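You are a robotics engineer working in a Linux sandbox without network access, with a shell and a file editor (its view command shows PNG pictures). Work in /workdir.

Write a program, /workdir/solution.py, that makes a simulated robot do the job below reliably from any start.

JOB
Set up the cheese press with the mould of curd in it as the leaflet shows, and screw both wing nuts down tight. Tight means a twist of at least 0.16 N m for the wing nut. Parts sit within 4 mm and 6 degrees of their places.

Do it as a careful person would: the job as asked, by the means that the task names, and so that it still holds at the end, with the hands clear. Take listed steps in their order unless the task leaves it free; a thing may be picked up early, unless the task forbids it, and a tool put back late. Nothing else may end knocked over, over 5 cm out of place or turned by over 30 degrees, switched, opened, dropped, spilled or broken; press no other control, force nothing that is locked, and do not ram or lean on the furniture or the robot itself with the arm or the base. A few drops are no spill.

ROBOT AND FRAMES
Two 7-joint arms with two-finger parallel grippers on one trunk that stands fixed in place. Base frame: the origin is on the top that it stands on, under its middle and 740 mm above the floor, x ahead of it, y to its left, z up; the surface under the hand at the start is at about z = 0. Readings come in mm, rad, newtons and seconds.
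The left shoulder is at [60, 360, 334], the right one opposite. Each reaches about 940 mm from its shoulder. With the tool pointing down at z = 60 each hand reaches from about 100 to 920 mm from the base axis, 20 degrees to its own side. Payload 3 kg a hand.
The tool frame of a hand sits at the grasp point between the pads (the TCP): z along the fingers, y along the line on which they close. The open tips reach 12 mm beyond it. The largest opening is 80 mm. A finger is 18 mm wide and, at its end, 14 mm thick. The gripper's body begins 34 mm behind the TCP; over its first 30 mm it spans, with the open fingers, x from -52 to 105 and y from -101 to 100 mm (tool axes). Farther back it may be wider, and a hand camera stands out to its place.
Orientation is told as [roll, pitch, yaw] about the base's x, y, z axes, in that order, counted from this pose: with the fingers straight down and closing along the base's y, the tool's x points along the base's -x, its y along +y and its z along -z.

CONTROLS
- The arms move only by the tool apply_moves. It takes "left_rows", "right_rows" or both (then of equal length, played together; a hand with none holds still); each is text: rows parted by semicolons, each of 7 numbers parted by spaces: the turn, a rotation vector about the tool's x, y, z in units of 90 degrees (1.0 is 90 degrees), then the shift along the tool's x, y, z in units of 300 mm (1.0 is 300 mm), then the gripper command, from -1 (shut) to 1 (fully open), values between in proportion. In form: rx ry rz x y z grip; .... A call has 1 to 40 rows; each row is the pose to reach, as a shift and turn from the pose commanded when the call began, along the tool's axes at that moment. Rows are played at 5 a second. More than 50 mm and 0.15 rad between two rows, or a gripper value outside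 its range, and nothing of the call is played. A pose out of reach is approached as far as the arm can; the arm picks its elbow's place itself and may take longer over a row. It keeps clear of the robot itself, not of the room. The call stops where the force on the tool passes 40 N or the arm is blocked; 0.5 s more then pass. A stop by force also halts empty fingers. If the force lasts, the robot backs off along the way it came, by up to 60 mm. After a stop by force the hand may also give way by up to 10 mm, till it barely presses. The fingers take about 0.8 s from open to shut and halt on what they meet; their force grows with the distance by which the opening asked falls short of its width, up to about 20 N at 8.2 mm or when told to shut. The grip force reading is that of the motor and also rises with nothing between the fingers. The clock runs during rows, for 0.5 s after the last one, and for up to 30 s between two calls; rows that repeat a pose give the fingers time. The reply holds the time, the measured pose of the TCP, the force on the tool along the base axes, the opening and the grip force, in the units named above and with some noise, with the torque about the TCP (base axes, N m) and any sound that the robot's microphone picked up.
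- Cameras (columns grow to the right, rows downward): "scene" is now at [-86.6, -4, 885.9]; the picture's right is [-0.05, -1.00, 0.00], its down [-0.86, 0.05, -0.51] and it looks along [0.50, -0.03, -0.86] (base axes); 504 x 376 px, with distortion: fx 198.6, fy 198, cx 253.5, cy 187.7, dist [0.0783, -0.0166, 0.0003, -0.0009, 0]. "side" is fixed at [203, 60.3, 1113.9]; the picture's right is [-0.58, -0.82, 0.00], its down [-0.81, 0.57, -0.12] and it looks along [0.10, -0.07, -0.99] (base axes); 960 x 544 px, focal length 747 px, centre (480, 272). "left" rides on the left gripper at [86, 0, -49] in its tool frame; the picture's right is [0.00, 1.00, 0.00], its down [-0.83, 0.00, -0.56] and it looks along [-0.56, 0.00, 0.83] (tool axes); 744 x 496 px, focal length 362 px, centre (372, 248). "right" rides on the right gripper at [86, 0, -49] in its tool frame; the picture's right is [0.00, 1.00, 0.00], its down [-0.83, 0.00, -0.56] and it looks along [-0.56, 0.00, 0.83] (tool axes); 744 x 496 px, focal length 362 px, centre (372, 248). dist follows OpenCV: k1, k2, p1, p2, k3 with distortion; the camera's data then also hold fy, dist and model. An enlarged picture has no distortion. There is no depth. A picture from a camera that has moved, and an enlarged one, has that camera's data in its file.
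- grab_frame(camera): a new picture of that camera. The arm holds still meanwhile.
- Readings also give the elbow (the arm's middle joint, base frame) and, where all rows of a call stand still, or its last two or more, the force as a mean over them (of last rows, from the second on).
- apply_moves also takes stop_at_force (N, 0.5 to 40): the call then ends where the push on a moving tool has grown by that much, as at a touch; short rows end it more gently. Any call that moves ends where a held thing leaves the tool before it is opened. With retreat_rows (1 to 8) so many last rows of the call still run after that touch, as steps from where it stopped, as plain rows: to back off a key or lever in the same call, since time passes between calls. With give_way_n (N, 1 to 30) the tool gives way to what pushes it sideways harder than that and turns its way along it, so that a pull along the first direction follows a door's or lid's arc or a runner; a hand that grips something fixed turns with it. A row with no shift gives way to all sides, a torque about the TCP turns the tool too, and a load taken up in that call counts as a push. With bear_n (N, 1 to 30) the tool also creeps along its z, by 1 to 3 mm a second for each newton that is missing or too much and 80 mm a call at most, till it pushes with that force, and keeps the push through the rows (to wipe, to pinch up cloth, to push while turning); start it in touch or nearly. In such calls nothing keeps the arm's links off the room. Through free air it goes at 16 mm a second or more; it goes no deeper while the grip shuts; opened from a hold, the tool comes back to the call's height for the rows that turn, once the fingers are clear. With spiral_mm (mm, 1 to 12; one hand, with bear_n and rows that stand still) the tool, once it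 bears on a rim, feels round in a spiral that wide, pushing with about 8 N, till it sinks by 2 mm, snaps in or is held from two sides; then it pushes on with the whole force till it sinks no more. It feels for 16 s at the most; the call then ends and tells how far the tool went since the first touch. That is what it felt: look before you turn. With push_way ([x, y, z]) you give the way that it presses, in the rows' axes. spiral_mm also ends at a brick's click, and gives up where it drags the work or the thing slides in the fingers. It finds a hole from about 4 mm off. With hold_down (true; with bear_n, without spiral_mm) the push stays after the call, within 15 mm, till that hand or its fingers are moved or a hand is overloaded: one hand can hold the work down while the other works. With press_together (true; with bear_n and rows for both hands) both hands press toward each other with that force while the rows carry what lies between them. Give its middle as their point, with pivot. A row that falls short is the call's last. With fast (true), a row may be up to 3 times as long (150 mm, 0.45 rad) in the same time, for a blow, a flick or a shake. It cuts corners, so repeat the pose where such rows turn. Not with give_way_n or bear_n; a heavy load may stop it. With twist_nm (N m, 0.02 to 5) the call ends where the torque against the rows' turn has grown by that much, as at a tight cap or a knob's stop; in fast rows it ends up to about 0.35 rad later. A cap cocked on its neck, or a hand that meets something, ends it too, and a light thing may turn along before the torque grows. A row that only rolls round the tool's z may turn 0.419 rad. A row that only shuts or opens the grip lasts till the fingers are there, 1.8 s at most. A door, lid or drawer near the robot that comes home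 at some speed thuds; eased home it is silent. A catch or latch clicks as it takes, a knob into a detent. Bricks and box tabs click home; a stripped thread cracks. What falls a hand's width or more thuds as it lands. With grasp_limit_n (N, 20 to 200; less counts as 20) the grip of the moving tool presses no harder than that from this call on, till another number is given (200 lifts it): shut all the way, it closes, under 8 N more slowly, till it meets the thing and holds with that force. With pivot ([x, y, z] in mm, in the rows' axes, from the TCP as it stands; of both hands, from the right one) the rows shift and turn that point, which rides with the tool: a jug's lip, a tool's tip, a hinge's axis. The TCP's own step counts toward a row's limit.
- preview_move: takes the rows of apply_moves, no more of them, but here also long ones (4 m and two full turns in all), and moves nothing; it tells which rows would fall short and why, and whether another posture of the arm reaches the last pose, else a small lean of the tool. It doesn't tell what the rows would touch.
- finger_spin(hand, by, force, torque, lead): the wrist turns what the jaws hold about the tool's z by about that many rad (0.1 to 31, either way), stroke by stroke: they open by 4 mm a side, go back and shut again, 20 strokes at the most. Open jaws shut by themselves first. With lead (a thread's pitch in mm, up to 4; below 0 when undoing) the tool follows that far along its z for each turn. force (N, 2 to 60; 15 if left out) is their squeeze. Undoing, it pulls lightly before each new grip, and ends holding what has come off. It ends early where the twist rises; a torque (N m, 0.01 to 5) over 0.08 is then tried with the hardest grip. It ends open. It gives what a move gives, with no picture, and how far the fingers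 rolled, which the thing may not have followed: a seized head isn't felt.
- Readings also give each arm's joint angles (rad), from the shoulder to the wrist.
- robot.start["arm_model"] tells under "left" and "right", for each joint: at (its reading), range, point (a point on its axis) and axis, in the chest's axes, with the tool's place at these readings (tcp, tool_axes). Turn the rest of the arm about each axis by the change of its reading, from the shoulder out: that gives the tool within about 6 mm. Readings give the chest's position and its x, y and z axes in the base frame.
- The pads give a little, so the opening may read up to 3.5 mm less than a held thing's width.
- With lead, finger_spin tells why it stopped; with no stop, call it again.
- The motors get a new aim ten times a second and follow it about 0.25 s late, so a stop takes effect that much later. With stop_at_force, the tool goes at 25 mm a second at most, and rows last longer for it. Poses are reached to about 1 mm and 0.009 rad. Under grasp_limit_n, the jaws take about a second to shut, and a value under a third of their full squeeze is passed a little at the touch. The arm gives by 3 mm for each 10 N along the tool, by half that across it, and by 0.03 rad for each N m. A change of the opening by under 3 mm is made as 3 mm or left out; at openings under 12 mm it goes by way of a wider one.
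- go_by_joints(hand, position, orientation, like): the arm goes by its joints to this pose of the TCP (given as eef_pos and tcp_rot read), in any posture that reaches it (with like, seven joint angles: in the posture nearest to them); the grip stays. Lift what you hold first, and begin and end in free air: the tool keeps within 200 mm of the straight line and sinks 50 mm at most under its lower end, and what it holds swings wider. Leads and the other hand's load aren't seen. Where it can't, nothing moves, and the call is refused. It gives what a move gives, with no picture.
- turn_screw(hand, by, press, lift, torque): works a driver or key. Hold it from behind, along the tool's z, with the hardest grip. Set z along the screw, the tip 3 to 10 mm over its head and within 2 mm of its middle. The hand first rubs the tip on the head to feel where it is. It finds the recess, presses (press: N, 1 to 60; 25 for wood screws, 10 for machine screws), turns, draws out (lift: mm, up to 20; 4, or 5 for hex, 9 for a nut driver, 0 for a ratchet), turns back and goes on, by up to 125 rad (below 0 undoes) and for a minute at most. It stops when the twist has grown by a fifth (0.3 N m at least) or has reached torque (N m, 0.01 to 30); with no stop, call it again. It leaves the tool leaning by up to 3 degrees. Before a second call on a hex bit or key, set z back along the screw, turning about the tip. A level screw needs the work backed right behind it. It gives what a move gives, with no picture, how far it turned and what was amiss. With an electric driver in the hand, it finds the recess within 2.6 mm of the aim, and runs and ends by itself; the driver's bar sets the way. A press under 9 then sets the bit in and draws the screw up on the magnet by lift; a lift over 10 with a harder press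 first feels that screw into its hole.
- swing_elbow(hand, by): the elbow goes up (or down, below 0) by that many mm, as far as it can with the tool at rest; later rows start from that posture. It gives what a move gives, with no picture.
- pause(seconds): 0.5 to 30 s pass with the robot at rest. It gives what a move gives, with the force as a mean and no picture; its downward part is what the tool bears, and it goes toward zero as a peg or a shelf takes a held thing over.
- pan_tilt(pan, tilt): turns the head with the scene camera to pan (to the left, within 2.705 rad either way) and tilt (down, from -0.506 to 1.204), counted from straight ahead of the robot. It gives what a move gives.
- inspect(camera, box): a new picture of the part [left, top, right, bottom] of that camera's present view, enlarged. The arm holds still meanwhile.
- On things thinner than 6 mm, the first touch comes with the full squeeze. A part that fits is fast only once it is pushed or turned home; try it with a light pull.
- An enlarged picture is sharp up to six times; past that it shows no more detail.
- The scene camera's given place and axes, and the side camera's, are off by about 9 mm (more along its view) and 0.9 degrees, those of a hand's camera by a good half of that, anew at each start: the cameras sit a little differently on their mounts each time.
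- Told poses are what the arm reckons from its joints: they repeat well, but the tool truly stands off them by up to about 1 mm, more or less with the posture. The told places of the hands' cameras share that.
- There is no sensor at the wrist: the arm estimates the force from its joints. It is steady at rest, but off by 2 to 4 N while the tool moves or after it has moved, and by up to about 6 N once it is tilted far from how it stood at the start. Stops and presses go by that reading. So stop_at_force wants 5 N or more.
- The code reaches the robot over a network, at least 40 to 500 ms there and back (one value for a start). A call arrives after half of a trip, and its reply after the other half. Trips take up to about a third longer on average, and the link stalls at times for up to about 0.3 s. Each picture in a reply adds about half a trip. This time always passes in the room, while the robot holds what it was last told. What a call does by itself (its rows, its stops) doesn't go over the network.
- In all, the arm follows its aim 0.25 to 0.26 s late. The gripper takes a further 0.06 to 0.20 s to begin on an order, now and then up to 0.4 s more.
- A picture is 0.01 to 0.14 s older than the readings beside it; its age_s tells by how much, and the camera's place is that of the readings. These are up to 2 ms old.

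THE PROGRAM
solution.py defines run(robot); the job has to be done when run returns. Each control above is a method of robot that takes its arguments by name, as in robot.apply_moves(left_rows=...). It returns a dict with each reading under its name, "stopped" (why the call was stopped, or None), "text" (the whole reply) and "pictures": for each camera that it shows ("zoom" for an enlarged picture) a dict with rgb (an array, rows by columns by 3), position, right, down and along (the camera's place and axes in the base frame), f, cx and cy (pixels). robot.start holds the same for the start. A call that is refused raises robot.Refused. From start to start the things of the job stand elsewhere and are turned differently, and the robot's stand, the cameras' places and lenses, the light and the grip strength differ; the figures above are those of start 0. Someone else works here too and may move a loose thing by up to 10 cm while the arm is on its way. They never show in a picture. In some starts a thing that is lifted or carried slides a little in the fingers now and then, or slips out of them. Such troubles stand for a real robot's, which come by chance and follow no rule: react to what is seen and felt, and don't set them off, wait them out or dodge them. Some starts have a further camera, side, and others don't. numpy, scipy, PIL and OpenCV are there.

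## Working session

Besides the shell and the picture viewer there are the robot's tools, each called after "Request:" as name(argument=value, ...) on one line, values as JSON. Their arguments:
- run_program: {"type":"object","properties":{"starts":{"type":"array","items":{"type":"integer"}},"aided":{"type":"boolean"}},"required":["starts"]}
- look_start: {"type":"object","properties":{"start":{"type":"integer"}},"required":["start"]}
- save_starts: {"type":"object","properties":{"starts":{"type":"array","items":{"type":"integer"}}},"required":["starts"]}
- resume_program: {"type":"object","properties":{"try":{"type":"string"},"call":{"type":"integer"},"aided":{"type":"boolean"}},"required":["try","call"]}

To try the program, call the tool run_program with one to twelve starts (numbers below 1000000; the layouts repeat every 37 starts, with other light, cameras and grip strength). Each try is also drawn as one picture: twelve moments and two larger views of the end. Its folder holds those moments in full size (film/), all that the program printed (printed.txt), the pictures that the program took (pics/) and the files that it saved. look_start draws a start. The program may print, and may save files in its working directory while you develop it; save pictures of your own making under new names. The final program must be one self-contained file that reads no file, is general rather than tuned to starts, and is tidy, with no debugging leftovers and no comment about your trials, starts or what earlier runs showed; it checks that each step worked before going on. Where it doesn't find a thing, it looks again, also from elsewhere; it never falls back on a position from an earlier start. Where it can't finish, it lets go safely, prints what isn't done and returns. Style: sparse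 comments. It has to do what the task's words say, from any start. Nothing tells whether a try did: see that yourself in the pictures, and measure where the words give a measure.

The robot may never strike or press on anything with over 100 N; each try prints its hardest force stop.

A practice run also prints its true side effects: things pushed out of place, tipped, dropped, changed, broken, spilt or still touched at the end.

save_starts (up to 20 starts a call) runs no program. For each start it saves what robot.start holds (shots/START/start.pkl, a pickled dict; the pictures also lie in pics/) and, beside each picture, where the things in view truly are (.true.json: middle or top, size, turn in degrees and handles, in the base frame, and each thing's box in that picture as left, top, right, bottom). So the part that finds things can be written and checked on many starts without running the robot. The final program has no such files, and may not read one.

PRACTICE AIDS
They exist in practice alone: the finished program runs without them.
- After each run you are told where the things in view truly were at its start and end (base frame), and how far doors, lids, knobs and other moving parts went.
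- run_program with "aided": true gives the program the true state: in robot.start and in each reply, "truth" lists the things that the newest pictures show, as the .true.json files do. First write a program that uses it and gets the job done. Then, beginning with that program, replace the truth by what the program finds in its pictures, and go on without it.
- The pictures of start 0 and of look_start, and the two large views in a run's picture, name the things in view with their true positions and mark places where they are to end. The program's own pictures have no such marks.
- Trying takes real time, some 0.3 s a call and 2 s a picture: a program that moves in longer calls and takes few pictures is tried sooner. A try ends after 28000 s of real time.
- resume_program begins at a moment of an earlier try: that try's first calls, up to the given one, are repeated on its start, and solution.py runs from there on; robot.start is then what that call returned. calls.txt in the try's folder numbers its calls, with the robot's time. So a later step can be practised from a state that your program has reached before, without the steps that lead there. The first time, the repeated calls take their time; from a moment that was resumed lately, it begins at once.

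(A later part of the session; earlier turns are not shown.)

```bash
cd /workdir && cat src/c_parts.py src/g_plan.py
```

```text
# ------------------------------------------------------------------- parts

UPRIGHT, ON_SIDE = np.eye(3), turn(EX * PI / 2)


class Grasp:
    """A tool pose on a part, the opening at which the pads meet it, and the opening to come and go with.

    Where room is short the hand comes shifted, and the closing fingers draw the part into place.
    """

    def __init__(self, T, width, ajar, cost, final, shift=0):
        self.T, self.width, self.ajar, self.cost, self.final = T, width, ajar, cost, final
        self.inside = ajar < width
        self.entry, self.wide = T @ pose(EY * shift), min(ajar + 2 * abs(shift), 80)


def shifted(holds, shift):
    return [Grasp(g.T, g.width, g.ajar, g.cost + 1.5, g.final, side * shift) for g in holds for side in (1, -1)]


def grasps(at, width, ajar, pitches=(0,), backs=(0,), cost=0.0, frame=np.eye(4), final=True):
    """Grasps that close along y with the pads' middle at a point, pitched (degrees) and drawn back (mm).

    A final grasp is one with which the part may be put into the press.
    """
    return [Grasp(frame @ pose(at, turn(EY * np.radians(pitch)) @ DOWN) @ pose((0, 0, -3 - back)), width, ajar,
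                  cost + min(max(pitch / 50, -pitch / 35), 1.2) + back / 15, final and -52 < pitch < 72)
            for pitch in pitches for back in backs]


def end_grasps(length, ajar, backs):
    """Grasps that close along the axis of a part that lies on its side."""
    frame = pose((0, 0, length / 2)) @ spin(EX, PI / 2)
    return grasps((0, 0, 0), length, ajar, (0, 7.5), backs, 1, frame, False)


class Part(Model):
    """A kind of loose part: its shape and colour, how it may lie, and how it may be held."""

    def __init__(self, name, colour, solids, holds=(), turns=24, flips=False, rests=(UPRIGHT,), raised=0, tilt=0.1,
                 stays_level=False, play=1.6):
        super().__init__(solids)
        self.name, self.colour, self.rests, self.raised, self.tilt = name, colour, rests, raised, tilt
        self.holds, self.stays_level = sorted(holds, key=lambda grasp: grasp.cost), stays_level
        self.round, self.play = turns > 2, play
        self.turns = np.array([spin(EZ, 2 * PI * k / turns) for k in range(turns)])
        self.flip = pose((0, 0, self.height), turn(EX * PI)) if flips else None
        self.alike = np.vstack([self.turns, self.flip @ self.turns]) if flips else self.turns
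        half = (self.high - self.low) / 2
        count = 1 if half[0] < 3 * half[1] else 7
        centres = self.middle + np.outer(np.linspace(-1, 1, count), EX) * (half[0] - half[0] / count)
        self.cover = np.column_stack([centres, np.full(count, cdist(self.corners, centres).min(1).max())])
        points = np.random.default_rng(0).uniform(self.low, self.high, (2000, 3))
        self.body = points[self.distance(points) < 0][:90]
        self.level = self.body[:, 2].mean() + raised

    def apart(self, A, B):
        """How far any point of the part has to go from one pose to another that looks the same."""
        if self.round:
            ends = np.outer((self.middle[2] - self.reach, self.middle[2] + self.reach), EZ)
        else:
            ends = self.corners
        return norm(spread(A @ self.alike, ends) - apply(B, ends)).max(1).min()

    def nearest_alike(self, T, near, spins=False):
        """Of the poses at which the part looks as it does at T, the one nearest to another pose."""
        if not (self.round or spins):
            return min(T @ self.alike, key=lambda option: gap(option, near)[1])
        if self.flip is not None and T[:3, 2] @ near[:3, 2] < 0:
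            T = T @ self.flip
        return pose(T[:3, 3], swing(near[:3, 2], T[:3, 2]) @ near[:3, :3])


SWEEP, FREE_RUN, PITCH = 4.3, 24, 1.5
ROD_AT, ROD_TOP, ROD_RADIUS, BASE_TOP, MAT_TOP = 95, 245, 5, 30.5, 12
LEANS = (0, 15, -15, 30, -25, 42, 51, 58)
STEEP = (-40, -50, -60, 66, 78, 90)


def bar(half_width, z0, z1, bore):
    return [box(-113, 113, -half_width, half_width, z0, z1, [(x, 0, bore) for x in (-ROD_AT, ROD_AT)])]


MAT = Part("mat", "mat", [box(-154.5, 154.5, -419.6, 419.6, 1.4, 10.6)], turns=2, tilt=1e-4)
FRAME = Part("frame", "red wood", [box(-120, 120, -75, 75, 1, 28.7), Cylinder(71.5, 28.7, 35.3, 67)]
             + [Cylinder(4.9, 28.7, ROD_TOP - 0.8, at=(x, 0)) for x in (-ROD_AT, ROD_AT)], turns=2, tilt=0.02)
THREAD = Model([Cylinder(4, -0.01, 0), Cylinder(5, -29.6, -2.3)])
DISH = Part("whey dish", "blue", [Cylinder(65.9, 0.8, 23.2, 62.1), Cylinder(62.2, 0.8, 5.7)],
            [g for y in (-64, 64) for g in grasps((0, y, 18.5), 4, 20, LEANS, (0, 4))], stays_level=True)
DRAIN = Part("drain plate", "white", [Cylinder(60.5, 0.5, 7.7), Cylinder(54.5, 7.7, 21.5, 50.9)],
             grasps((0, 0, 19), 73.6, 58) + grasps((0, 0, 20), 73.6, 58, LEANS[1:6], (3,), 0.5), stays_level=True)
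MOULD = Part("mould", "curd or white", [Cylinder(50.1, 0.4, 84.6, 46.7), Cylinder(46.8, 0.4, 63)],
             grasps((0, 0, 77), 65.8, 48) + grasps((0, 0, 78), 65.8, 48, LEANS[1:6], (1,), 0.5), stays_level=True)
FOLLOWER = Part("follower", "green", [Cylinder(46, 0.6, 9.7), Cylinder(24.4, 9.7, 27.4, 20.8)],
                grasps((0, 0, 21), 48.4, 57, LEANS + (62,), (0, 4, 8)))
PUSHER = Part("pusher", "pale wood", [Cylinder(20, 0.9, 54.1)],
              grasps((0, 0, 42), 39.8, 56, LEANS + STEEP, (0, 7)) + end_grasps(55, 70, (0,)),
              flips=True, rests=(UPRIGHT, ON_SIDE))


def bar_holds(z, width, backs):
    """Grasps toward one end of a bar, so that the camera sees the hole there; and some in its middle."""
    spots = [(-14, 28, 0), (-10, 40, 0.2), (-19, 16, 0.4), (-26, 4, 0.8), (-30, -10, 1), (-34, 28, 0.6), (-42, 14, 1.2),
             (-48, 0, 1.8), (-52, 28, 1.8)]
    holds = [g for x, pitch, cost in spots for g in grasps((x, 0, z), width, width + 14, (pitch,), backs, cost)]
    holds += grasps((0, 0, z), width, width + 14, LEANS[:4], backs, final=False)
    return holds + shifted(holds, 13)


def nut_holds():
    """By the wings' tips, by one wing, or by the two faces of the hub."""
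    tips = grasps((0, 0, 15.5), 49.5, 64, range(-170, 181, 10), (2, 6, 9), frame=spin(EZ, PI / 2), final=False)
    wing = [g for x in (-17, 17) for g in grasps((x, 0, 19), 4.3, 20, LEANS, (4,), 0.7, final=False)]
    faces = [g for side in (PI / 2, -PI / 2) for g in grasps(
        (0, 0, 0), 12, 26, range(-40, 41, 10), (3, 8, 13.5), 1, pose((0, 0, 6)) @ spin(EX, side), False)]
    return grasps((0, 0, 17), 49.5, 64, frame=spin(EZ, PI / 2)) + tips + wing + faces + shifted(faces, 12)


WOODEN_BAR = Part("wooden bar", "pale wood", bar(20, 0.3, 17.7, 5.7), bar_holds(13, 40, (0,)),
                  turns=2, flips=True, raised=7, tilt=0.05)
METAL_BAR = Part("metal bar", "steel", bar(14.1, 0.4, 7.6, 5.9), bar_holds(4, 28, (2, 8)),
                 turns=2, flips=True, raised=7, tilt=0.05)
WASHER = Part("washer", "black", [Cylinder(11.9, 0.5, 6.5, 5.5)], grasps((0, 0, 3.5), 24, 38, LEANS, (3, 7.5)),
              flips=True, raised=6, tilt=0.05, play=1.0)
SPRING = Part("spring", "red", [Coil(8.05, 1.47, [(-3.25, 1.45), (-2.25, 4.6), (2.25, 27.4), (3.25, 30.55)])],
              grasps((0, 0, 25), 19, 34, LEANS + STEEP, (0, 6)) + end_grasps(32, 46, (2, 5, 8))
              + grasps((0, 0, 16), 19, 34, (-70, -58, -45, 70, 80, 90), (6,), 0.3, final=False),
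              flips=True, rests=(UPRIGHT, ON_SIDE))
WING = [(9, 2.7), (13.5, 2.7), (24.8, 11.8), (24.8, 21.6), (18.6, 23.8), (9, 12)]
NUT = Part("wing nut", "brass", [Cylinder(9.5, 0.5, 11.5, 5.3)]
           + [Prism(WING, -2.15, 2.15, frame=spin(EZ, angle) @ spin(EX, PI / 2)) for angle in (0, PI)],
           nut_holds(),
           turns=2, rests=(UPRIGHT, turn(EX * PI), turn(EX * 2.4), *[turn(EY * a) @ ON_SIDE for a in (0, 0.37, -0.37)]))

# The leaflet's order: each part, its place along the frame, and how far above its foot the next one sits.
STEPS = [(DISH, 0, 5.5), (DRAIN, 0, 8), (MOULD, 0, 55), (FOLLOWER, 0, 10), (PUSHER, 0, 55), (WOODEN_BAR, 0, 18),
         (WASHER, ROD_AT, 7), (WASHER, -ROD_AT, 7), (SPRING, ROD_AT, 32), (SPRING, -ROD_AT, 32), (METAL_BAR, 0, 8),
         (WASHER, ROD_AT, 7), (WASHER, -ROD_AT, 7), (NUT, ROD_AT, 0), (NUT, -ROD_AT, 0)]
TIGHTENING = (14, 13, 14)


# ---------------------------------------------------------------- planning

class Seat:
    """Where a part goes, in the frame's axes, and what guides it there."""

    def __init__(self, index, stacked):
        self.index, (self.part, self.x, _) = index, STEPS[index]
        below = [k for k in range(index) if STEPS[k][1] in (0, self.x) or not self.x]
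        self.z = stacked[below[-1]].T[2, 3] + STEPS[below[-1]][2] if below else BASE_TOP
        self.rods = [self.x] if self.x else [] if self.part.round else [-ROD_AT, ROD_AT]
        if self.rods:
            self.marks = [Thing(THREAD, pose((x, 0, ROD_TOP))) for x in self.rods]
            self.guide = Thing(Model(self.marks))
            self.entry = ROD_TOP - self.z
        else:
            self.guide = stacked[-1] if stacked else Thing(Model(FRAME.solids[1:2]))
            self.marks = [self.guide]
            self.entry = self.guide.high[2] + 0.6 - self.z
        off = self.guide.middle[:2]
        self.T = pose((self.x, 0, self.z) if self.rods else (*off - unit(off) * min(norm(off), 0.7), self.z))


class Way:
    """A grasp with a straight approach to it, and the posture in which that begins."""

    def __init__(self, cost=np.inf, arm=None, grasp=None, leg=None, q=None):
        self.cost, self.arm, self.grasp, self.leg, self.q = cost, arm, grasp, leg, q

    @property
    def bottom(self):
        return self.leg[np.argmin(self.leg[:, 2, 3].round(3))]


def hops(stops, count):
    return [a + (b - a) * k / count for a, b in zip(stops, stops[1:]) for k in range(count)]


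def near_pose(G):
    """A pose just over a grasp, from which the way to it keeps to the plane between the pads."""
    return moved(G, 35 * unit(EZ - G[:3, 1] * G[2, 1]))


def pick_leg(G, rise):
    """The way down to a grasp, from a pose that lies so far off the near one."""
    near = near_pose(G)
    return hops([moved(near, rise), near], 3) + hops([near, G], 2) + [G]


def pick_legs(G):
    """Ways to a grasp: partly along the tool, straight down, and in from either side."""
    rises = [45 * unit(EZ - G[:3, 2]), 50 * EZ] + [20 * EZ + y * G[:3, 1] for y in (-50, 50)]
    return [pick_leg(G, rise) for rise in rises]


def sights(top, mark, mount):
    """Two poses to either side of a tool pose, from which the camera has a mark well in view."""
    camera, across = top @ mount, top[:3, 1]
    ahead, sight = np.cross(across, EZ), mark - camera[:3, 3]
    slopes = np.tan(np.clip(np.arctan2(camera[:3, 2] @ ahead, -camera[2, 2]) + np.array([-0.3, 0.2]), -1, 1))
    shift = sight @ ahead - np.clip(sight @ ahead, *-sight[2] * slopes)
    return [moved(top, ahead * shift + across * y) for y in (46, -46)]


def place_leg(G, height, marks, mount):
    """Two poses to look at each mark from, the pose over the seat, and the way down; three poses make each hop."""
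    top = moved(G, EZ * height)
    stops = [T for k, mark in enumerate(marks) for T in sights(top, mark, mount)[::1 - 2 * k]]
    return hops(stops + [top], 3) + hops([top, G], 7) + [G]


def squared_up(thing):
    """The pose to grasp a part by. One that can roll is taken as if it had rolled until it lay level."""
    part, T = thing.model, thing.T
    level = pose(T[:3, 3], level_axes(T))
    if part is NUT and abs(T[2, 2]) < 0.7:
        level = NUT.nearest_alike(level @ spin(EZ, PI / 2), T)
        return level if gap(level, T)[1] < 0.42 else T
    return level if part.round and abs(T[2, 2]) < 0.999 else T


def grasp_poses(thing, T):
    """The tool poses, pointing more or less down, that stand to a thing as T does; and their costs."""
    G = squared_up(thing) @ thing.model.alike @ T
    G = G[(G[:, 2, 2] < -0.3) & (abs(G[:, 2, 1]) < 0.45)]
    return G, 1.5 * (1 + G[:, 2, 2]) + 2 * abs(G[:, 2, 1]) + 0.4 * np.maximum(-G[:, 2, 0], 0)


class Planner:
    def __init__(self, room):
        self.room, self.tried = room, []

    def choose(self, arm, grasp, opening, poses, costs, legs_to, near, without):
        """The best way to one of some tool poses on which the hand keeps clear of the near things."""
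        if not len(poses):
            return Way()
        spare = hand_clearance(near, np.array(poses), opening)
        for other, G in self.tried:
            spare[(other is arm) & (abs(np.array(poses) - G)[:, :3] < (0.2, 0.2, 0.2, 10)).all((1, 2))] = 0
        options = [(leg, costs[k] + 0.3 * min(rank, 2), spare[k])
                   for k in np.flatnonzero(spare > 0) for rank, leg in enumerate(legs_to(poses[k]))]
        if not options:
            return Way()
        legs, costs, spare = (np.array(column) for column in zip(*options))
        spare = np.minimum(spare, hand_clearance(near, legs[:, :-1], opening).min(1))
        legs, costs = legs[spare > 0], (costs + 0.4 * np.maximum(1 - spare / 6, 0))[spare > 0]
        cost, index, q = arm.best_leg(legs, costs, self.room.obstacles(arm, without, parked=True))
        return Way() if q is None else Way(cost, arm, grasp, legs[index], q)

    def pick(self, arm, grasp, thing, without):
        room = self.room
        inside = (abs(apply(room.frame.back, thing.middle)[:2]) < FRAME.high[:2]).all()
        rise = EZ * max(room.frame.high[2] - thing.low[2], 55)
        legs_to = (lambda G: [pick_leg(G, rise)]) if inside else pick_legs
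        return self.choose(arm, grasp, grasp.wide, *grasp_poses(thing, grasp.entry), legs_to,
                           room.fixtures(without) + [thing], without)

    def place(self, arm, grasp, seat, without=None):
        part, frame = seat.part, self.room.frame.T
        drops = (0, 8, 16, 24, 32) if part is WASHER else (seat.entry,) if part is NUT else (0,)
        options = list(itertools.product(drops, DISH.turns if part is NUT else part.turns))
        poses = [frame @ moved(seat.T, EZ * drop) @ S @ grasp.T for drop, S in options]
        marks = [apply(frame, mark.middle) for mark in seat.marks]

        def legs_to(G):
            leg = place_leg(G, frame[2, 3] + ROD_TOP + 28 - (G @ inv(grasp.T))[2, 3], marks, arm.camera.mount)
            return [leg + [G @ spin(EZ, angle) for angle in np.linspace(0, SWEEP + 0.2, 13)[1:] if part is NUT]]

        return self.choose(arm, grasp, grasp.ajar, poses, [drop / 20 * (part is WASHER) for drop, _ in options],
                           legs_to, self.room.fixtures(without), without)

    def visit(self, seat):
        """The best way for either empty hand to a seat."""
        holds = [grasp for grasp in seat.part.holds if grasp.final]
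        for grasp in holds:
            way = min((self.place(arm, grasp, seat) for arm in self.room.arms), key=lambda way: way.cost)
            if way.arm:
                return way
        raise Setback(f"no hand gets to the seat of the {seat.part.name}")

    def put_down(self, arm, grasp, stopovers, without=None):
        """The best way to one of some resting poses; a wing nut may be let go leaning."""
        poses, costs = [], []
        for thing, cost in stopovers:
            part = thing.model
            for lean in (0, 0.2, -0.2, 0.4, -0.4) if part is NUT and thing.T[2, 2] > 0.9 else (0,):
                R = turn(thing.T[:3, :3] @ grasp.T[:3, 1] * lean) @ thing.T[:3, :3]
                leaning = Thing(part, set_down(part, R, thing.middle[None], self.room.mat)[0])
                for G, own in zip(*grasp_poses(leaning, grasp.T)):
                    if abs(G[2, 1]) < 0.08:
                        poses.append(G)
                        costs.append(cost + own + 3 * abs(lean))
        return self.choose(arm, grasp, grasp.ajar, poses, costs, lambda G: pick_legs(G)[:1],
                           self.room.fixtures(without), without)

    def stopovers(self, part, rests, near):
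        """Resting poses on free, flat ground on the mat or close beside it, and their costs."""
        room, radius = self.room, min(part.reach, 65)
        things = room.things() + room.stand + room.furniture[1:2] + room.furniture[3:]
        spots = apply(room.mat.T, np.mgrid[-120:121:20, -500:501:20, 0:1].reshape(3, -1).T)
        rim = ground(room.mat, spots[:, None] + heading(np.arange(8) * PI / 4) * (radius + 25))
        spots[:, 2] = rim.max(1) + 3
        reach = np.min([abs(norm((spots - arm.chain.shoulder)[:, :2]) - 430) for arm in room.arms], 0)
        spare = clearance(things, spots[:, None], radius, 120)
        cost = (120 - spare + 0.4 * reach + 0.05 * norm(spots - near) + 6 * (MAT_TOP - rim.min(1))) / 100
        cost[(spare < 15) | (np.ptp(rim, axis=1) > 0)] = np.inf
        found = []
        for _ in range(6):
            best = np.argmin(cost)
            for rest in rests if np.isfinite(cost[best]) else []:
                for yaw in range(1 if rest is UPRIGHT and part.round else 6 if rest is UPRIGHT or part.flip is not None else 12):
                    thing = Thing(part, set_down(part, turn(EZ * yaw * PI / 6) @ rest, spots[best][None], room.mat)[0])
                    if (clearance(things, apply(thing.T, part.cover[:, :3])[None], part.cover[:, 3]) > 0
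                            and np.ptp(ground(room.mat, thing.corners())) == 0):
                        found.append((thing, cost[best]))
            cost[norm(spots - spots[best]) < 130] = np.inf
        return found

    def transfer(self, things, destination, without, enough=0):
        """The cheapest way to take one of the things with a grasp that also suits its destination."""
        best = (np.inf, None, None)
        for grasp, thing in itertools.product(things[0].model.holds, things):
            for arm in sorted(self.room.arms, key=lambda arm: norm(arm.chain.shoulder - thing.middle)):
                if enough < best[0] > grasp.cost + 1.5 and destination.may_suit(arm, grasp):
                    there = self.pick(arm, grasp, thing, without or thing)
                    if grasp.cost + there.cost + 0.5 < best[0]:
                        cost = grasp.cost + there.cost + destination.cost(arm, grasp)
                        best = min(best, (cost, thing, there), key=lambda option: option[0])
        return best

    def destinations(self, things, seat):
        """The seat; then stopovers from which it can be reached; then those from which these can."""
        part, without = seat.part, things[0] if len(things) == 1 else None
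        found = [Destination(lambda arm, grasp: self.place(arm, grasp, seat, without))]
        yield found[0]
        for rests in [[UPRIGHT]] + [[ON_SIDE]] * (len(part.rests) > 1):
            good = []
            for thing, cost in self.stopovers(part, rests, things[0].middle):
                for goal in found if len(good) < 14 else []:
                    onward = self.transfer([thing], goal, without, enough=20)[0]
                    if np.isfinite(onward):
                        good.append((thing, cost + onward / 3))
                        break
            found.append(Destination(lambda arm, grasp, good=good: self.put_down(arm, grasp, good, without), good))
            yield found[-1]

    def next_move(self, things, seat):
        """Which part to take and how; and the stopovers for it, unless it can go straight into the press."""
        for destination in self.destinations(things, seat):
            _, thing, way = self.transfer(things, destination, None)
            if thing:
                return thing, way, destination.stopovers
        raise Setback(f"no arm can take the {seat.part.name} where it lies")


class Destination:
    """The seat or a set of stopovers, with the cost of getting there for each arm and grasp."""

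    def __init__(self, way, stopovers=None):
        self.way, self.stopovers, self.known = way, stopovers, {}

    def may_suit(self, arm, grasp):
        return (grasp.final or self.stopovers is not None) and self.known.get((arm, grasp), 0) < np.inf

    def cost(self, arm, grasp):
        if (arm, grasp) not in self.known:
            self.known[arm, grasp] = self.way(arm, grasp).cost
        return self.known[arm, grasp]
```

```bash
cd /workdir && cat src/h_job.py
```

```text
# ----------------------------------------------------------------- the job

class Moved(Setback):
    """A thing lies elsewhere than was planned for."""


class Descent:
    """The line down which a held part goes to its seat."""

    def __init__(self, arm, target, top):
        self.arm, self.target, self.top, self.aside = arm, target, top, np.zeros(3)

    def tool_at(self, height):
        held = self.arm.held
        T = moved(self.target, EZ * height + self.aside)
        return held.model.nearest_alike(T, self.top @ held.T, held.model is NUT) @ held.back

    @property
    def height(self):
        held = self.arm.held
        return apply(self.arm.T, held.middle)[2] - apply(self.target, held.model.middle)[2]

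    def lower(self, height, speed, force):
        T = self.tool_at(height)
        self.arm.way_out = [moved(T, EZ * (self.top - T)[2, 3])]
        return self.arm.feel(T, speed=speed, force=force)


class Crank:
    """Fingers that stand on either side of a nut on its rod and push its wings round with their edges.

    Nothing is clamped, so the rod isn't pulled about. Angles count about the tool's z from the start pose.
    """
    GAP, CLEAR, TOUCH, SLACK = 27, 64, 0.74, 0.4

    def __init__(self, arm, start, wings):
        self.arm, self.start, self.angle = arm, start, 0.0
        self.wings = np.arctan2(-wings @ start[:3, 0], wings @ start[:3, 1]) - 0.25

    def turn_to(self, angle, step, **options):
        angles = np.linspace(self.angle, angle, int(abs(angle - self.angle) / step) + 2)
        stop = self.arm.play([self.start @ spin(EZ, a) for a in angles], **options)
        self.angle = angle + wrap(rotvec((inv(self.start) @ self.arm.aim)[:3, :3])[2] - angle)
        if stop and "torque grew" not in stop:
            raise Setback(f"the {self.arm.side} arm stopped: {stop}")

    @property
    def twist(self):
        return self.arm.reading("wrist_torque")[2]

    def stroke(self, free):
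        """Pushes the wings on, briskly through a free angle, until they resist or the wrist's sweep ends.

        Tells how far they went and what twist they bore. The twist is the drop in the reading as the
        fingers let go, for the reading itself wanders while the arm moves.
        """
        arm = self.arm
        self.turn_to((self.wings - self.TOUCH - self.SLACK) % PI, 0.39)
        arm.grip(self.GAP)
        first = self.angle + self.SLACK
        self.turn_to(min(first + max(free, 0), SWEEP), 0.2, **({"twist_nm": 0.5} if free > 0 else {}))
        while self.angle < SWEEP - 0.01:
            self.turn_to(self.angle + 0.08, 0.1)
            log("   step", self.angle, self.twist, arm.opening, arm.reading("grip_force")) if self.twist > 0.1 or arm.reading("grip_force") > 1.5 else 0  #dev
            if self.twist > 0.2 or arm.reading("grip_force") > 2:
                break
        self.wings = max(self.angle, first) + self.TOUCH
        loaded = self.twist
        arm.grip(self.CLEAR)
        return max(self.angle - first, 0), loaded - self.twist


class Job:
    def __init__(self, robot):
        self.room = Room(robot)
        self.planner = Planner(self.room)
        self.way, self.failures, self.trouble, self.searches = Way(), 0, None, []
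        self.wound, self.rounds = {ROD_AT: FREE_RUN, -ROD_AT: FREE_RUN}, 0

    def set_out(self, way, opening=None):
        """Brings a hand to where a way begins."""
        self.way = way
        self.room.park(way.arm.other)
        if opening:
            way.arm.grip(opening)
        self.room.travel(way.arm, way.q)

    # Taking a part

    def locate(self, arm, thing, views):
        """Looks at a loose part from where the hand is, and tells where it now lies."""
        room, part = self.room, thing.model
        others = room.things(thing)
        view = arm.look(thing.corners(), 10)
        seen = refit(thing, [view], others, mat=room.mat)
        dev_snap("locate", view, seen, trust(seen, [view]))  #dev
        if trust(seen, [view]) < 0.33 or norm(seen.middle - thing.middle) > 4:
            views[:] = [arm.look()]
            bounds = thing.middle[:2] + np.array([[-150], [150]])
            options = [seen] + [refit(found, views, others, mat=room.mat)
                                for found in room.find(part, views, 1, bounds, thing)]
            seen = max(options, key=lambda option: trust(option, views))
            dev_snap("search", views[0], seen, trust(seen, views))  #dev
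            if trust(seen, views) < 0.2:
                room.loose.remove(thing)
                raise Moved(f"the {part.name} is no longer where it was")
        if norm(seen.middle - thing.middle) > 4 + 4 * (not views):
            views.clear()
        views.append(view)
        if len(views) > 1:
            seen = refit(seen, views, others, 1.5, 0.04, room.mat)
        room.loose[room.loose.index(thing)] = seen
        if part.apart(seen.T, thing.T) > 10 + part.reach / 10:
            raise Moved(f"the {part.name} has moved")
        return seen

    def asides(self, arm):
        """Up to two poses beside the present one to which the hand is free to go."""
        room, top = self.room, arm.aim
        across, ahead = top[:3, 1], np.cross(top[:3, 1], EZ)
        poses = [moved(top, by) for by in (42 * across, -42 * across, 30 * EZ - 30 * ahead, 30 * EZ + 30 * ahead)]
        return [T for T in poses if hand_clearance(room.fixtures(), np.array(in_steps(top, [T], 12, 1)), arm.jaws).min() > 5
                and arm.can_follow([T, top], room.obstacles(arm))][:2]

    def approach(self, thing, way):
        """Brings the open fingers round a part, looking at it on the way. Tells where it and the grasp are."""
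        room, arm, grasp, part = self.room, way.arm, way.grasp, thing.model
        self.set_out(way, grasp.wide)
        views, top, G = [], way.leg[0], way.leg[-1]
        thing = self.locate(arm, thing, views)
        for T in self.asides(arm):
            arm.way_out = [top]
            with suppress(Setback):
                arm.move(T)
            thing = self.locate(arm, thing, views)
        arm.move(top)
        for low in (False, True):
            G = part.nearest_alike(squared_up(thing), G @ inv(grasp.entry)) @ grasp.entry
            stops = [near_pose(G), G]
            if (hand_clearance(room.fixtures(), np.array(in_steps(arm.aim, stops, 10, 1)), grasp.wide).min() < -0.9
                    or not arm.can_follow(stops, room.obstacles(arm, thing))):
                raise Moved(f"the way to the {part.name} isn't free")
            arm.way_out = [near_pose(G), top]
            if arm.feel(*stops[:1 + low]) and gap(arm.T, stops[low])[0] > 2.5:
                raise Setback(f"the fingers met something on their way to the {part.name}")
            if not low:
                thing = self.locate(arm, thing, views)
        if part is NUT and abs(thing.T[2, 0]) > 0.12 and abs(thing.T[:3, 0] @ G[:3, 1]) > 0.8:
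            # One wing's tip lies on the ground, so the fingers have to skim that.
            touched = arm.feel(moved(G, -EZ * 6), speed=6, force=5)
            log("skim", touched, (arm.T - G)[2, 3], (arm.aim - G)[2, 3])  #dev
            arm.move(moved(G, EZ * ((arm.T - G)[2, 3] + 0.5)))
        return thing, G

    def pick(self, thing, way):
        arm, grasp, part = way.arm, way.grasp, thing.model
        thing, G = self.approach(thing, way)
        log("pick", part.name, arm.side, thing.middle, "tilt", np.degrees(np.arccos(min(thing.T[2, 2], 1))), "pitch", np.degrees(np.arcsin(grasp.T[2, 0])))  #dev
        slip = inv(arm.T) @ G
        arm.grip(80 if grasp.inside else 0)
        arm.move(arm.aim)
        log("opening", arm.opening, grasp.width)  #dev
        if abs(arm.opening - grasp.width) > 3.5:
            arm.grip(grasp.wide)
            raise Setback(f"the fingers missed the {part.name}")
        centred = pose(slip[:3, 3] * (1, 0, 1), turn(rotvec(slip[:3, :3]) * EY))
        arm.held, arm.grasp = Thing(part, centred @ inv(grasp.T) @ grasp.entry @ inv(G) @ thing.T), grasp
        self.room.loose.remove(thing)
        self.failures, self.searches = 0, [self.search_seat, self.search_table]
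        arm.move(near_pose(G), speed=30)
        arm.move(way.leg[0], speed=50)
        arm.way_out = []
        self.check_hold(arm)

    def check_hold(self, arm):
        """Measures how the part sits in the fingers."""
        part, T = arm.held.model, arm.held.T
        if abs(arm.opening - arm.grasp.width) > 4:
            raise Setback(f"the {part.name} isn't held as it should be")
        view = arm.look(apply(arm.T, arm.held.corners()), 8).from_hand()
        best = fit(part, T, [view], (0.6, 1, 0.3), 0.01)
        first = best  #dev
        for shift, tilt in (((3, 1, 3), (0.02, 0.08, 0.02)), ((8, 1, 8), (0.02, 0.25, 0.02))):
            slid = fit(part, fit(part, T, [view], shift, tilt, starts=60).T, [view], (0.6, 0.6, 0.3), 0.01)
            if slid.support > 1.2 * best.support + 0.03:
                best = slid
        dev_snap("hold", view, best, first.support, offset(part, T, best.T))  #dev
        if trust(best, [view]) < 0.15:
            raise Setback(f"the {part.name} isn't held as it should be")
        arm.held = best

    def let_go(self, arm):
        thing = arm.held.carried(arm.T)
        arm.held = None
        arm.grip(arm.grasp.ajar)
        arm.move(arm.aim)
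        return thing

    def put_down(self, arm, stopovers=None):
        """Sets the held part down on free ground, at one of the given resting poses if it can."""
        room, part, planner = self.room, arm.held.model, self.planner
        way = planner.put_down(arm, arm.present_grasp(), stopovers or [])
        if not way.arm:
            anywhere = planner.stopovers(part, part.rests, arm.T[:3, 3])
            way = planner.put_down(arm, arm.present_grasp(), anywhere)
            way = way if way.arm else planner.put_down(arm, arm.grasp, anywhere)
        if not way.arm:
            raise Setback(f"there is no room to put the {part.name} down")
        self.set_out(way)
        G = way.leg[-1]
        arm.way_out = [near_pose(G), way.leg[0]]
        if not (arm.feel(near_pose(G), moved(G, EZ * 5)) or arm.feel(moved(G, -EZ), speed=6, force=5)):
            log("no touch")  #dev
        thing = self.let_go(arm)
        R = thing.T[:3, :3]
        R = swing(R[:, 2], EZ) @ R if R[2, 2] > 0.8 else R
        room.loose.append(Thing(part, set_down(part, R, thing.middle[None], room.mat)[0]))
        self.searches = []
        log("put down", part.name, room.loose[-1].middle, thing.T[2, :3])  #dev
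        arm.back_out()

    # Putting it into the press

    def track_press(self, arm):
        """Measures where the press stands, and searches for it if it has been moved."""
        room, before, views = self.room, self.room.frame, [arm.look()]
        press = Model([Thing(FRAME)] + room.stacked)

        def fit_from(T, shift, yaw):
            return fit(press, T, views, (shift, shift, 0.05), (1e-4, 1e-4, yaw), room.loose, finest=0.3)

        found = fit_from(before.T, 3, 0.015)
        dev_snap("press", views[0], found, offset(press, before.T, found.T))  #dev
        if found.support < 0.33:
            steps = itertools.product(range(-100, 101, 25), range(-100, 101, 25), (-0.25, 0, 0.25))
            guesses = [moved(before.T, (x, y, 0)) @ spin(EZ, yaw) for x, y, yaw in steps]
            best = max((fit_from(T, 10, 0.1) for T in guesses), key=lambda option: option.support * option.count ** 0.3)
            if best.support > 1.3 * found.support:
                found = fit_from(best.T, 3, 0.015)
            dev_snap("press search", views[0], found, offset(press, before.T, found.T))  #dev
        if found.support < 0.24:
            raise Setback("the press isn't to be seen")
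        room.set_frame(found.T)
        if FRAME.apart(before.T, found.T) > 10:
            raise Moved("the press has moved")

    def sight(self, arm, way, things):
        """Looks at each of some things in the press from both sides. Tells the pictures and the pose over the seat."""
        *stops, top = way.leg[::3][:2 * len(things) + 1]
        views = []
        for k, T in enumerate(stops):
            arm.move(T)
            views.append(arm.look(things[k // 2].carried(self.room.frame.T).corners(), 6))
        return views, top

    def line_up(self, arm, seat, way):
        """Measures the seat and the hold, and brings the part just over its entry."""
        room = self.room
        views, top = self.sight(arm, way, seat.marks)
        self.check_hold(arm)
        guide = seat.guide.carried(room.frame.T)
        others = room.press()[1:] if seat.rods else room.press()[:-1]
        found = fit(guide.model, guide.T, views, 1.5, (1e-4, 1e-4, 0.004), others, finest=0.1, points=3)
        dev_snap("guide", views[-1], found, offset(guide.model, guide.T, found.T), others=others)  #dev
        if found.support < 0.2:
            raise Setback(f"the seat of the {seat.part.name} isn't to be seen")
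        descent = Descent(arm, found.T @ seat.guide.back @ seat.T, top)
        arm.move(descent.tool_at(ROD_TOP + 28 - seat.z), speed=60)
        if descent.lower(seat.entry + 12, 25, 8):
            raise Setback(f"the {seat.part.name} met something on its way down")
        self.check_hold(arm)
        return descent

    def enter(self, arm, seat, descent):
        """Gets the part past its entry, feeling round for it where it is blocked."""
        goal = max(seat.entry - (14 if len(seat.rods) > 1 else 8), 2)
        rings = [heading(np.arange(6 * k) * PI / 3 / k + k) * k for k in (1, 2)]
        for count, aside in enumerate(np.vstack([np.zeros(3), *rings]) * seat.part.play):
            descent.aside = aside
            arm.move(descent.tool_at(seat.entry + 5), descent.tool_at(seat.entry + 3), speed=30)
            touched, hold = descent.lower(goal, 6, 5), arm.held
            log("entry", count, aside, descent.height - seat.entry, touched)  #dev
            if seat.rods or touched and count % 3 == 0:
                self.check_hold(arm)
            if descent.height < goal + 3.5 and gap(hold.T, arm.held.T)[1] < 0.035 + 1 / seat.part.reach:
                return
            arm.move(moved(arm.aim, EZ * (seat.entry + 4 - descent.height + np.ptp(arm.held.carried(arm.T).corners()[:, 2]) - seat.part.height)), speed=20)
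        raise Setback(f"the {seat.part.name} doesn't go in")

    def sink(self, arm, seat, descent, way):
        """Lowers a part that has entered until it rests on its seat; a washer may slide the last bit."""
        part = seat.part
        drop = (self.room.frame.back @ way.bottom @ inv(way.grasp.T))[2, 3] - seat.z
        for force in (7, 10, 14):
            if descent.height < drop + 6 or not descent.lower(drop + 4, 25, force):
                break
        if drop < 1:
            descent.lower(-4, 6, 5)
        log("height", part.name, descent.height, "entry", seat.entry, "drop", drop)  #dev
        if descent.height > (seat.entry - 8 if part is WASHER else 8 if seat.rods or part is FOLLOWER else 4):
            raise Setback(f"the {part.name} doesn't go down to its seat")

    def start_thread(self, arm, seat, descent):
        """Sets the nut on its rod and turns it, until a light pull shows that the thread holds it."""
        for aside in np.vstack([np.zeros(3), heading(np.arange(4) * PI / 2)]):
            descent.aside = aside
            arm.move(descent.tool_at(seat.entry + 4), speed=30)
            descent.lower(seat.entry - 4, 6, 5)
            start, axis = arm.aim, pose(apply(arm.aim, arm.held.T[:3, 3] * (1, 0, 1)))
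            steps = [axis @ spin(EZ, -angle) @ inv(axis) @ start for angle in np.linspace(0, SWEEP, 32)]
            if not arm.can_follow(steps[::4], self.room.obstacles(arm)):
                raise Setback("the wrist can't turn the nut as it is held")
            arm.way_out = [moved(steps[-1], EZ * 30)]
            arm.play(steps, bear_n=4)
            height, pressed = arm.T[2, 3], arm.aim
            arm.feel(moved(pressed, EZ * 4), speed=5, force=9)
            log("thread", aside, descent.height - seat.entry, "sank", start[2, 3] - height, "rise", arm.T[2, 3] - height, arm.reading("wrist_force"))  #dev
            if arm.T[2, 3] < height + 1.8:
                arm.move(pressed)
                self.wound[seat.x] = SWEEP
                return
            arm.move(*[moved(T, EZ * 8) for T in steps[::-4] + [start]])
            self.check_hold(arm)
        raise Setback("the nut doesn't take the thread")

    def install(self, arm, seat):
        room, part = self.room, seat.part
        way = self.planner.place(arm, arm.present_grasp(), seat)
        if not way.arm:
            self.failures += 1
            raise Moved(f"the {part.name} can't be put in as it is held")
        self.set_out(way)
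        self.track_press(arm)
        descent = self.line_up(arm, seat, way)
        dev_hook(self, arm, seat, locals())  #dev
        if part is NUT:
            self.start_thread(arm, seat, descent)
        else:
            self.enter(arm, seat, descent)
            self.sink(arm, seat, descent, way)
        left = self.let_go(arm)
        arm.back_out()
        target = left.T if part is NUT else descent.target
        views = [arm.look(apply(target, part.corners), 12)]
        arm.move(arm.aim @ spin(EZ, -1) if part is NUT else way.leg[0])
        self.confirm(seat, target, views + [arm.look(apply(target, part.corners), 12)])

    def find_at(self, seat, target, views):
        """The part as the pictures show it at or near its seat."""
        part, others = seat.part, self.room.press()[:seat.index + 1]
        if part is NUT:
            fits = [fit(NUT, target @ spin(EZ, k * PI / 8), views, (1.5, 1.5, 4), (0.01, 0.01, 0.2), others) for k in range(8)]
            return max(fits, key=lambda option: trust(option, views))
        seen = refit(Thing(part, target), views, others, 2, 0.03)
        crooked = refit(Thing(part, target), views, others, 6, 0.15) if not seat.rods else seen
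        return crooked if trust(crooked, views) > 1.3 * trust(seen, views) + 0.05 else seen

    def confirm(self, seat, target, views):
        """Counts the part as stacked if the pictures show it at its seat."""
        room, part = self.room, seat.part
        seen = self.find_at(seat, target, views)
        dev_snap("seated", views[-1], seen, trust(seen, views), offset(part, target, seen.T), others=room.press())  #dev
        if trust(seen, views, 0.05) < 0.15:
            raise Setback(f"the {part.name} isn't at its seat")
        self.searches, off = [], abs(offset(part, target, seen.T))
        if not seat.rods and (norm(off[:2]) > 3.5 or off[2] > 4.5 or abs(seen.T[2, 2]) < np.cos(0.08)):
            room.loose.append(seen)
            raise Moved(f"the {part.name} sits crooked")
        T = seat.T if seat.rods and part is not NUT else room.frame.back @ seen.T
        room.stacked.append(Thing(part, pose((*T[:2, 3], T[2, 3] if part in (FOLLOWER, NUT) else seat.z), level(T))))

    def tighten(self, index):
        """Runs a nut down its rod until it bears well over the twist that is asked for."""
        room, seat = self.room, Seat(index, self.room.stacked)
        way = self.planner.visit(seat)
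        arm = way.arm
        self.set_out(way, Crank.CLEAR)
        self.track_press(arm)
        views, top = self.sight(arm, way, [room.stacked[index]])
        nut = self.find_at(seat, room.frame.T @ room.stacked[index].T, views)
        dev_snap("nut", views[-1], nut, trust(nut, views), apply(room.frame.back, nut.T[:3, 3]))  #dev
        if trust(nut, views, 0.05) < 0.15:
            room.stacked, self.rounds, self.searches = room.stacked[:index], 0, [self.search_seat, self.search_table]
            raise Setback("a wing nut isn't to be seen on its rod")
        start = pose((*nut.T[:2, 3], room.frame.T[2, 3] + seat.z + 21), top[:3, :3])
        arm.move(moved(start, EZ * 45))
        arm.way_out = [arm.aim]
        if arm.feel(start) and gap(arm.T, start)[0] > 3:
            raise Setback("the fingers met something on their way to the nut")
        crank, twists = Crank(arm, start, nut.T[:3, 0]), [0]
        try:
            while max(twists) < 0.27 and sum(twist > 0.2 for twist in twists) < 3:
                if self.wound[seat.x] > FREE_RUN + 40 or sum(twist > 0.1 for twist in twists) > 6:
                    raise Failed("a wing nut turns on without getting tight")
                angle, twist = crank.stroke(FREE_RUN - self.wound[seat.x] if max(twists) < 0.1 else 0)
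                self.wound[seat.x] += angle
                twists.append(twist)
                log("stroke", angle, "wound", self.wound[seat.x], "twist", twist)  #dev
        finally:
            arm.way_out = [moved(arm.aim, EZ * 45)]
            wings = (room.frame.back @ start @ spin(EZ, crank.wings))[:3, 1]
            height = max(ROD_TOP - self.wound[seat.x] * PITCH / (2 * PI), seat.z)
            room.stacked[index] = Thing(NUT, pose((seat.x, 0, height), axes(EZ, np.cross(EZ, wings))))
            arm.grip(Crank.CLEAR)
        self.wound[seat.x] = max(self.wound[seat.x], FREE_RUN)
        self.rounds += 1
        arm.back_out()

    # Keeping track

    def search_seat(self, seat):
        way, part = self.planner.visit(seat), seat.part
        self.set_out(way, way.grasp.ajar)
        self.track_press(way.arm)
        views, _ = self.sight(way.arm, way, [Thing(part, seat.T)] * len(seat.marks))
        self.confirm(seat, self.room.frame.T @ moved(seat.T, EZ * 5 * (part is NUT)), views)

    def search_table(self, seat):
        room = self.room
        room.list_parts(room.survey(), [part for part, _, _ in STEPS[seat.index:]])
        log("listed", [(t.model.name, t.middle.round().tolist()) for t in room.loose])  #dev
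        if all(thing.model is not seat.part for thing in room.loose):
            raise Setback(f"the {seat.part.name} isn't to be found")
        self.searches = []

    def advance(self):
        """One go at the next thing to do, from whatever state the last go has left."""
        room = self.room
        if len(room.stacked) == len(STEPS):
            return self.tighten(TIGHTENING[self.rounds])
        seat = Seat(len(room.stacked), room.stacked)
        arm = next((arm for arm in room.arms if arm.held), None)
        if arm and self.failures > 1:
            return self.put_down(arm)
        if arm:
            self.check_hold(arm)
            return self.install(arm, seat)
        things = [thing for thing in room.loose if thing.model is seat.part]
        if self.searches or not things:
            self.searches = self.searches or [self.search_table, self.search_seat]
            return self.searches.pop(0)(seat)
        thing, way, stopovers = self.planner.next_move(things, seat)
        self.pick(thing, way)
        if stopovers is None:
            return self.install(way.arm, seat)
        self.failures = 1
        self.put_down(way.arm, stopovers)

    def free_hands(self):
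        for arm in self.room.arms:
            if arm.held and not 2 < arm.opening < 78:
                arm.held = None
            try:
                arm.back_out()
            except Stuck:
                if arm.held:
                    self.let_go(arm)
                arm.back_out()

    def persist(self, action, done, tries):
        """Repeats an action until it has had its effect, steering clear of ways that have failed."""
        self.planner.tried.clear()
        for _ in range(tries):
            if done():
                return
            self.way = Way()
            try:
                self.free_hands()
                action()
            except Setback as trouble:
                log("SETBACK", trouble)  #dev
                self.trouble = trouble
                self.failures += 1
                if not self.way.arm:
                    self.planner.tried.clear()
                elif not isinstance(trouble, Moved):
                    self.planner.tried.append((self.way.arm, self.way.bottom))
        if not done():
            raise Failed(self.trouble)

    @property
    def progress(self):
        return len(self.room.stacked) + self.rounds

    def run(self):
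        room = self.room
        self.persist(room.take_in, lambda: room.loose or room.stacked, 4)
        while self.progress < len(STEPS) + len(TIGHTENING):
            dev_state(self)  #dev
            self.persist(self.advance, lambda reached=self.progress: self.progress > reached, 16)

    def wind_up(self, arm):
        """Leaves a hand empty and clear."""
        room = self.room
        with suppress(Failed):
            self.persist(lambda: self.put_down(arm), lambda: not arm.held, 3)
        if arm.held:
            with suppress(Setback):
                arm.way_out = [arm.aim]
                arm.feel(moved(arm.aim, -EZ * arm.aim[2, 3]))
            self.let_go(arm)
        with suppress(Failed):
            self.persist(lambda: room.park(arm), lambda: room.is_parked(arm), 3)

    def left_to_do(self):
        return ([f"put in the {part.name}" for part, _, _ in STEPS[len(self.room.stacked):]]
                + ["tighten a wing nut"] * (2 - self.rounds))


def run(robot):
    job = Job(robot)  #final
    job = dev_job(robot)  #dev
    try:
        job.run()
    except Failed as failure:
        print(f"Stopped: {failure}.")
    for arm in sorted(job.room.arms, key=lambda arm: not arm.held):
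        job.wind_up(arm)
    print("Not done: " + ", ".join(job.left_to_do()) + "." if job.left_to_do() else "The press is set up and tight.")
```

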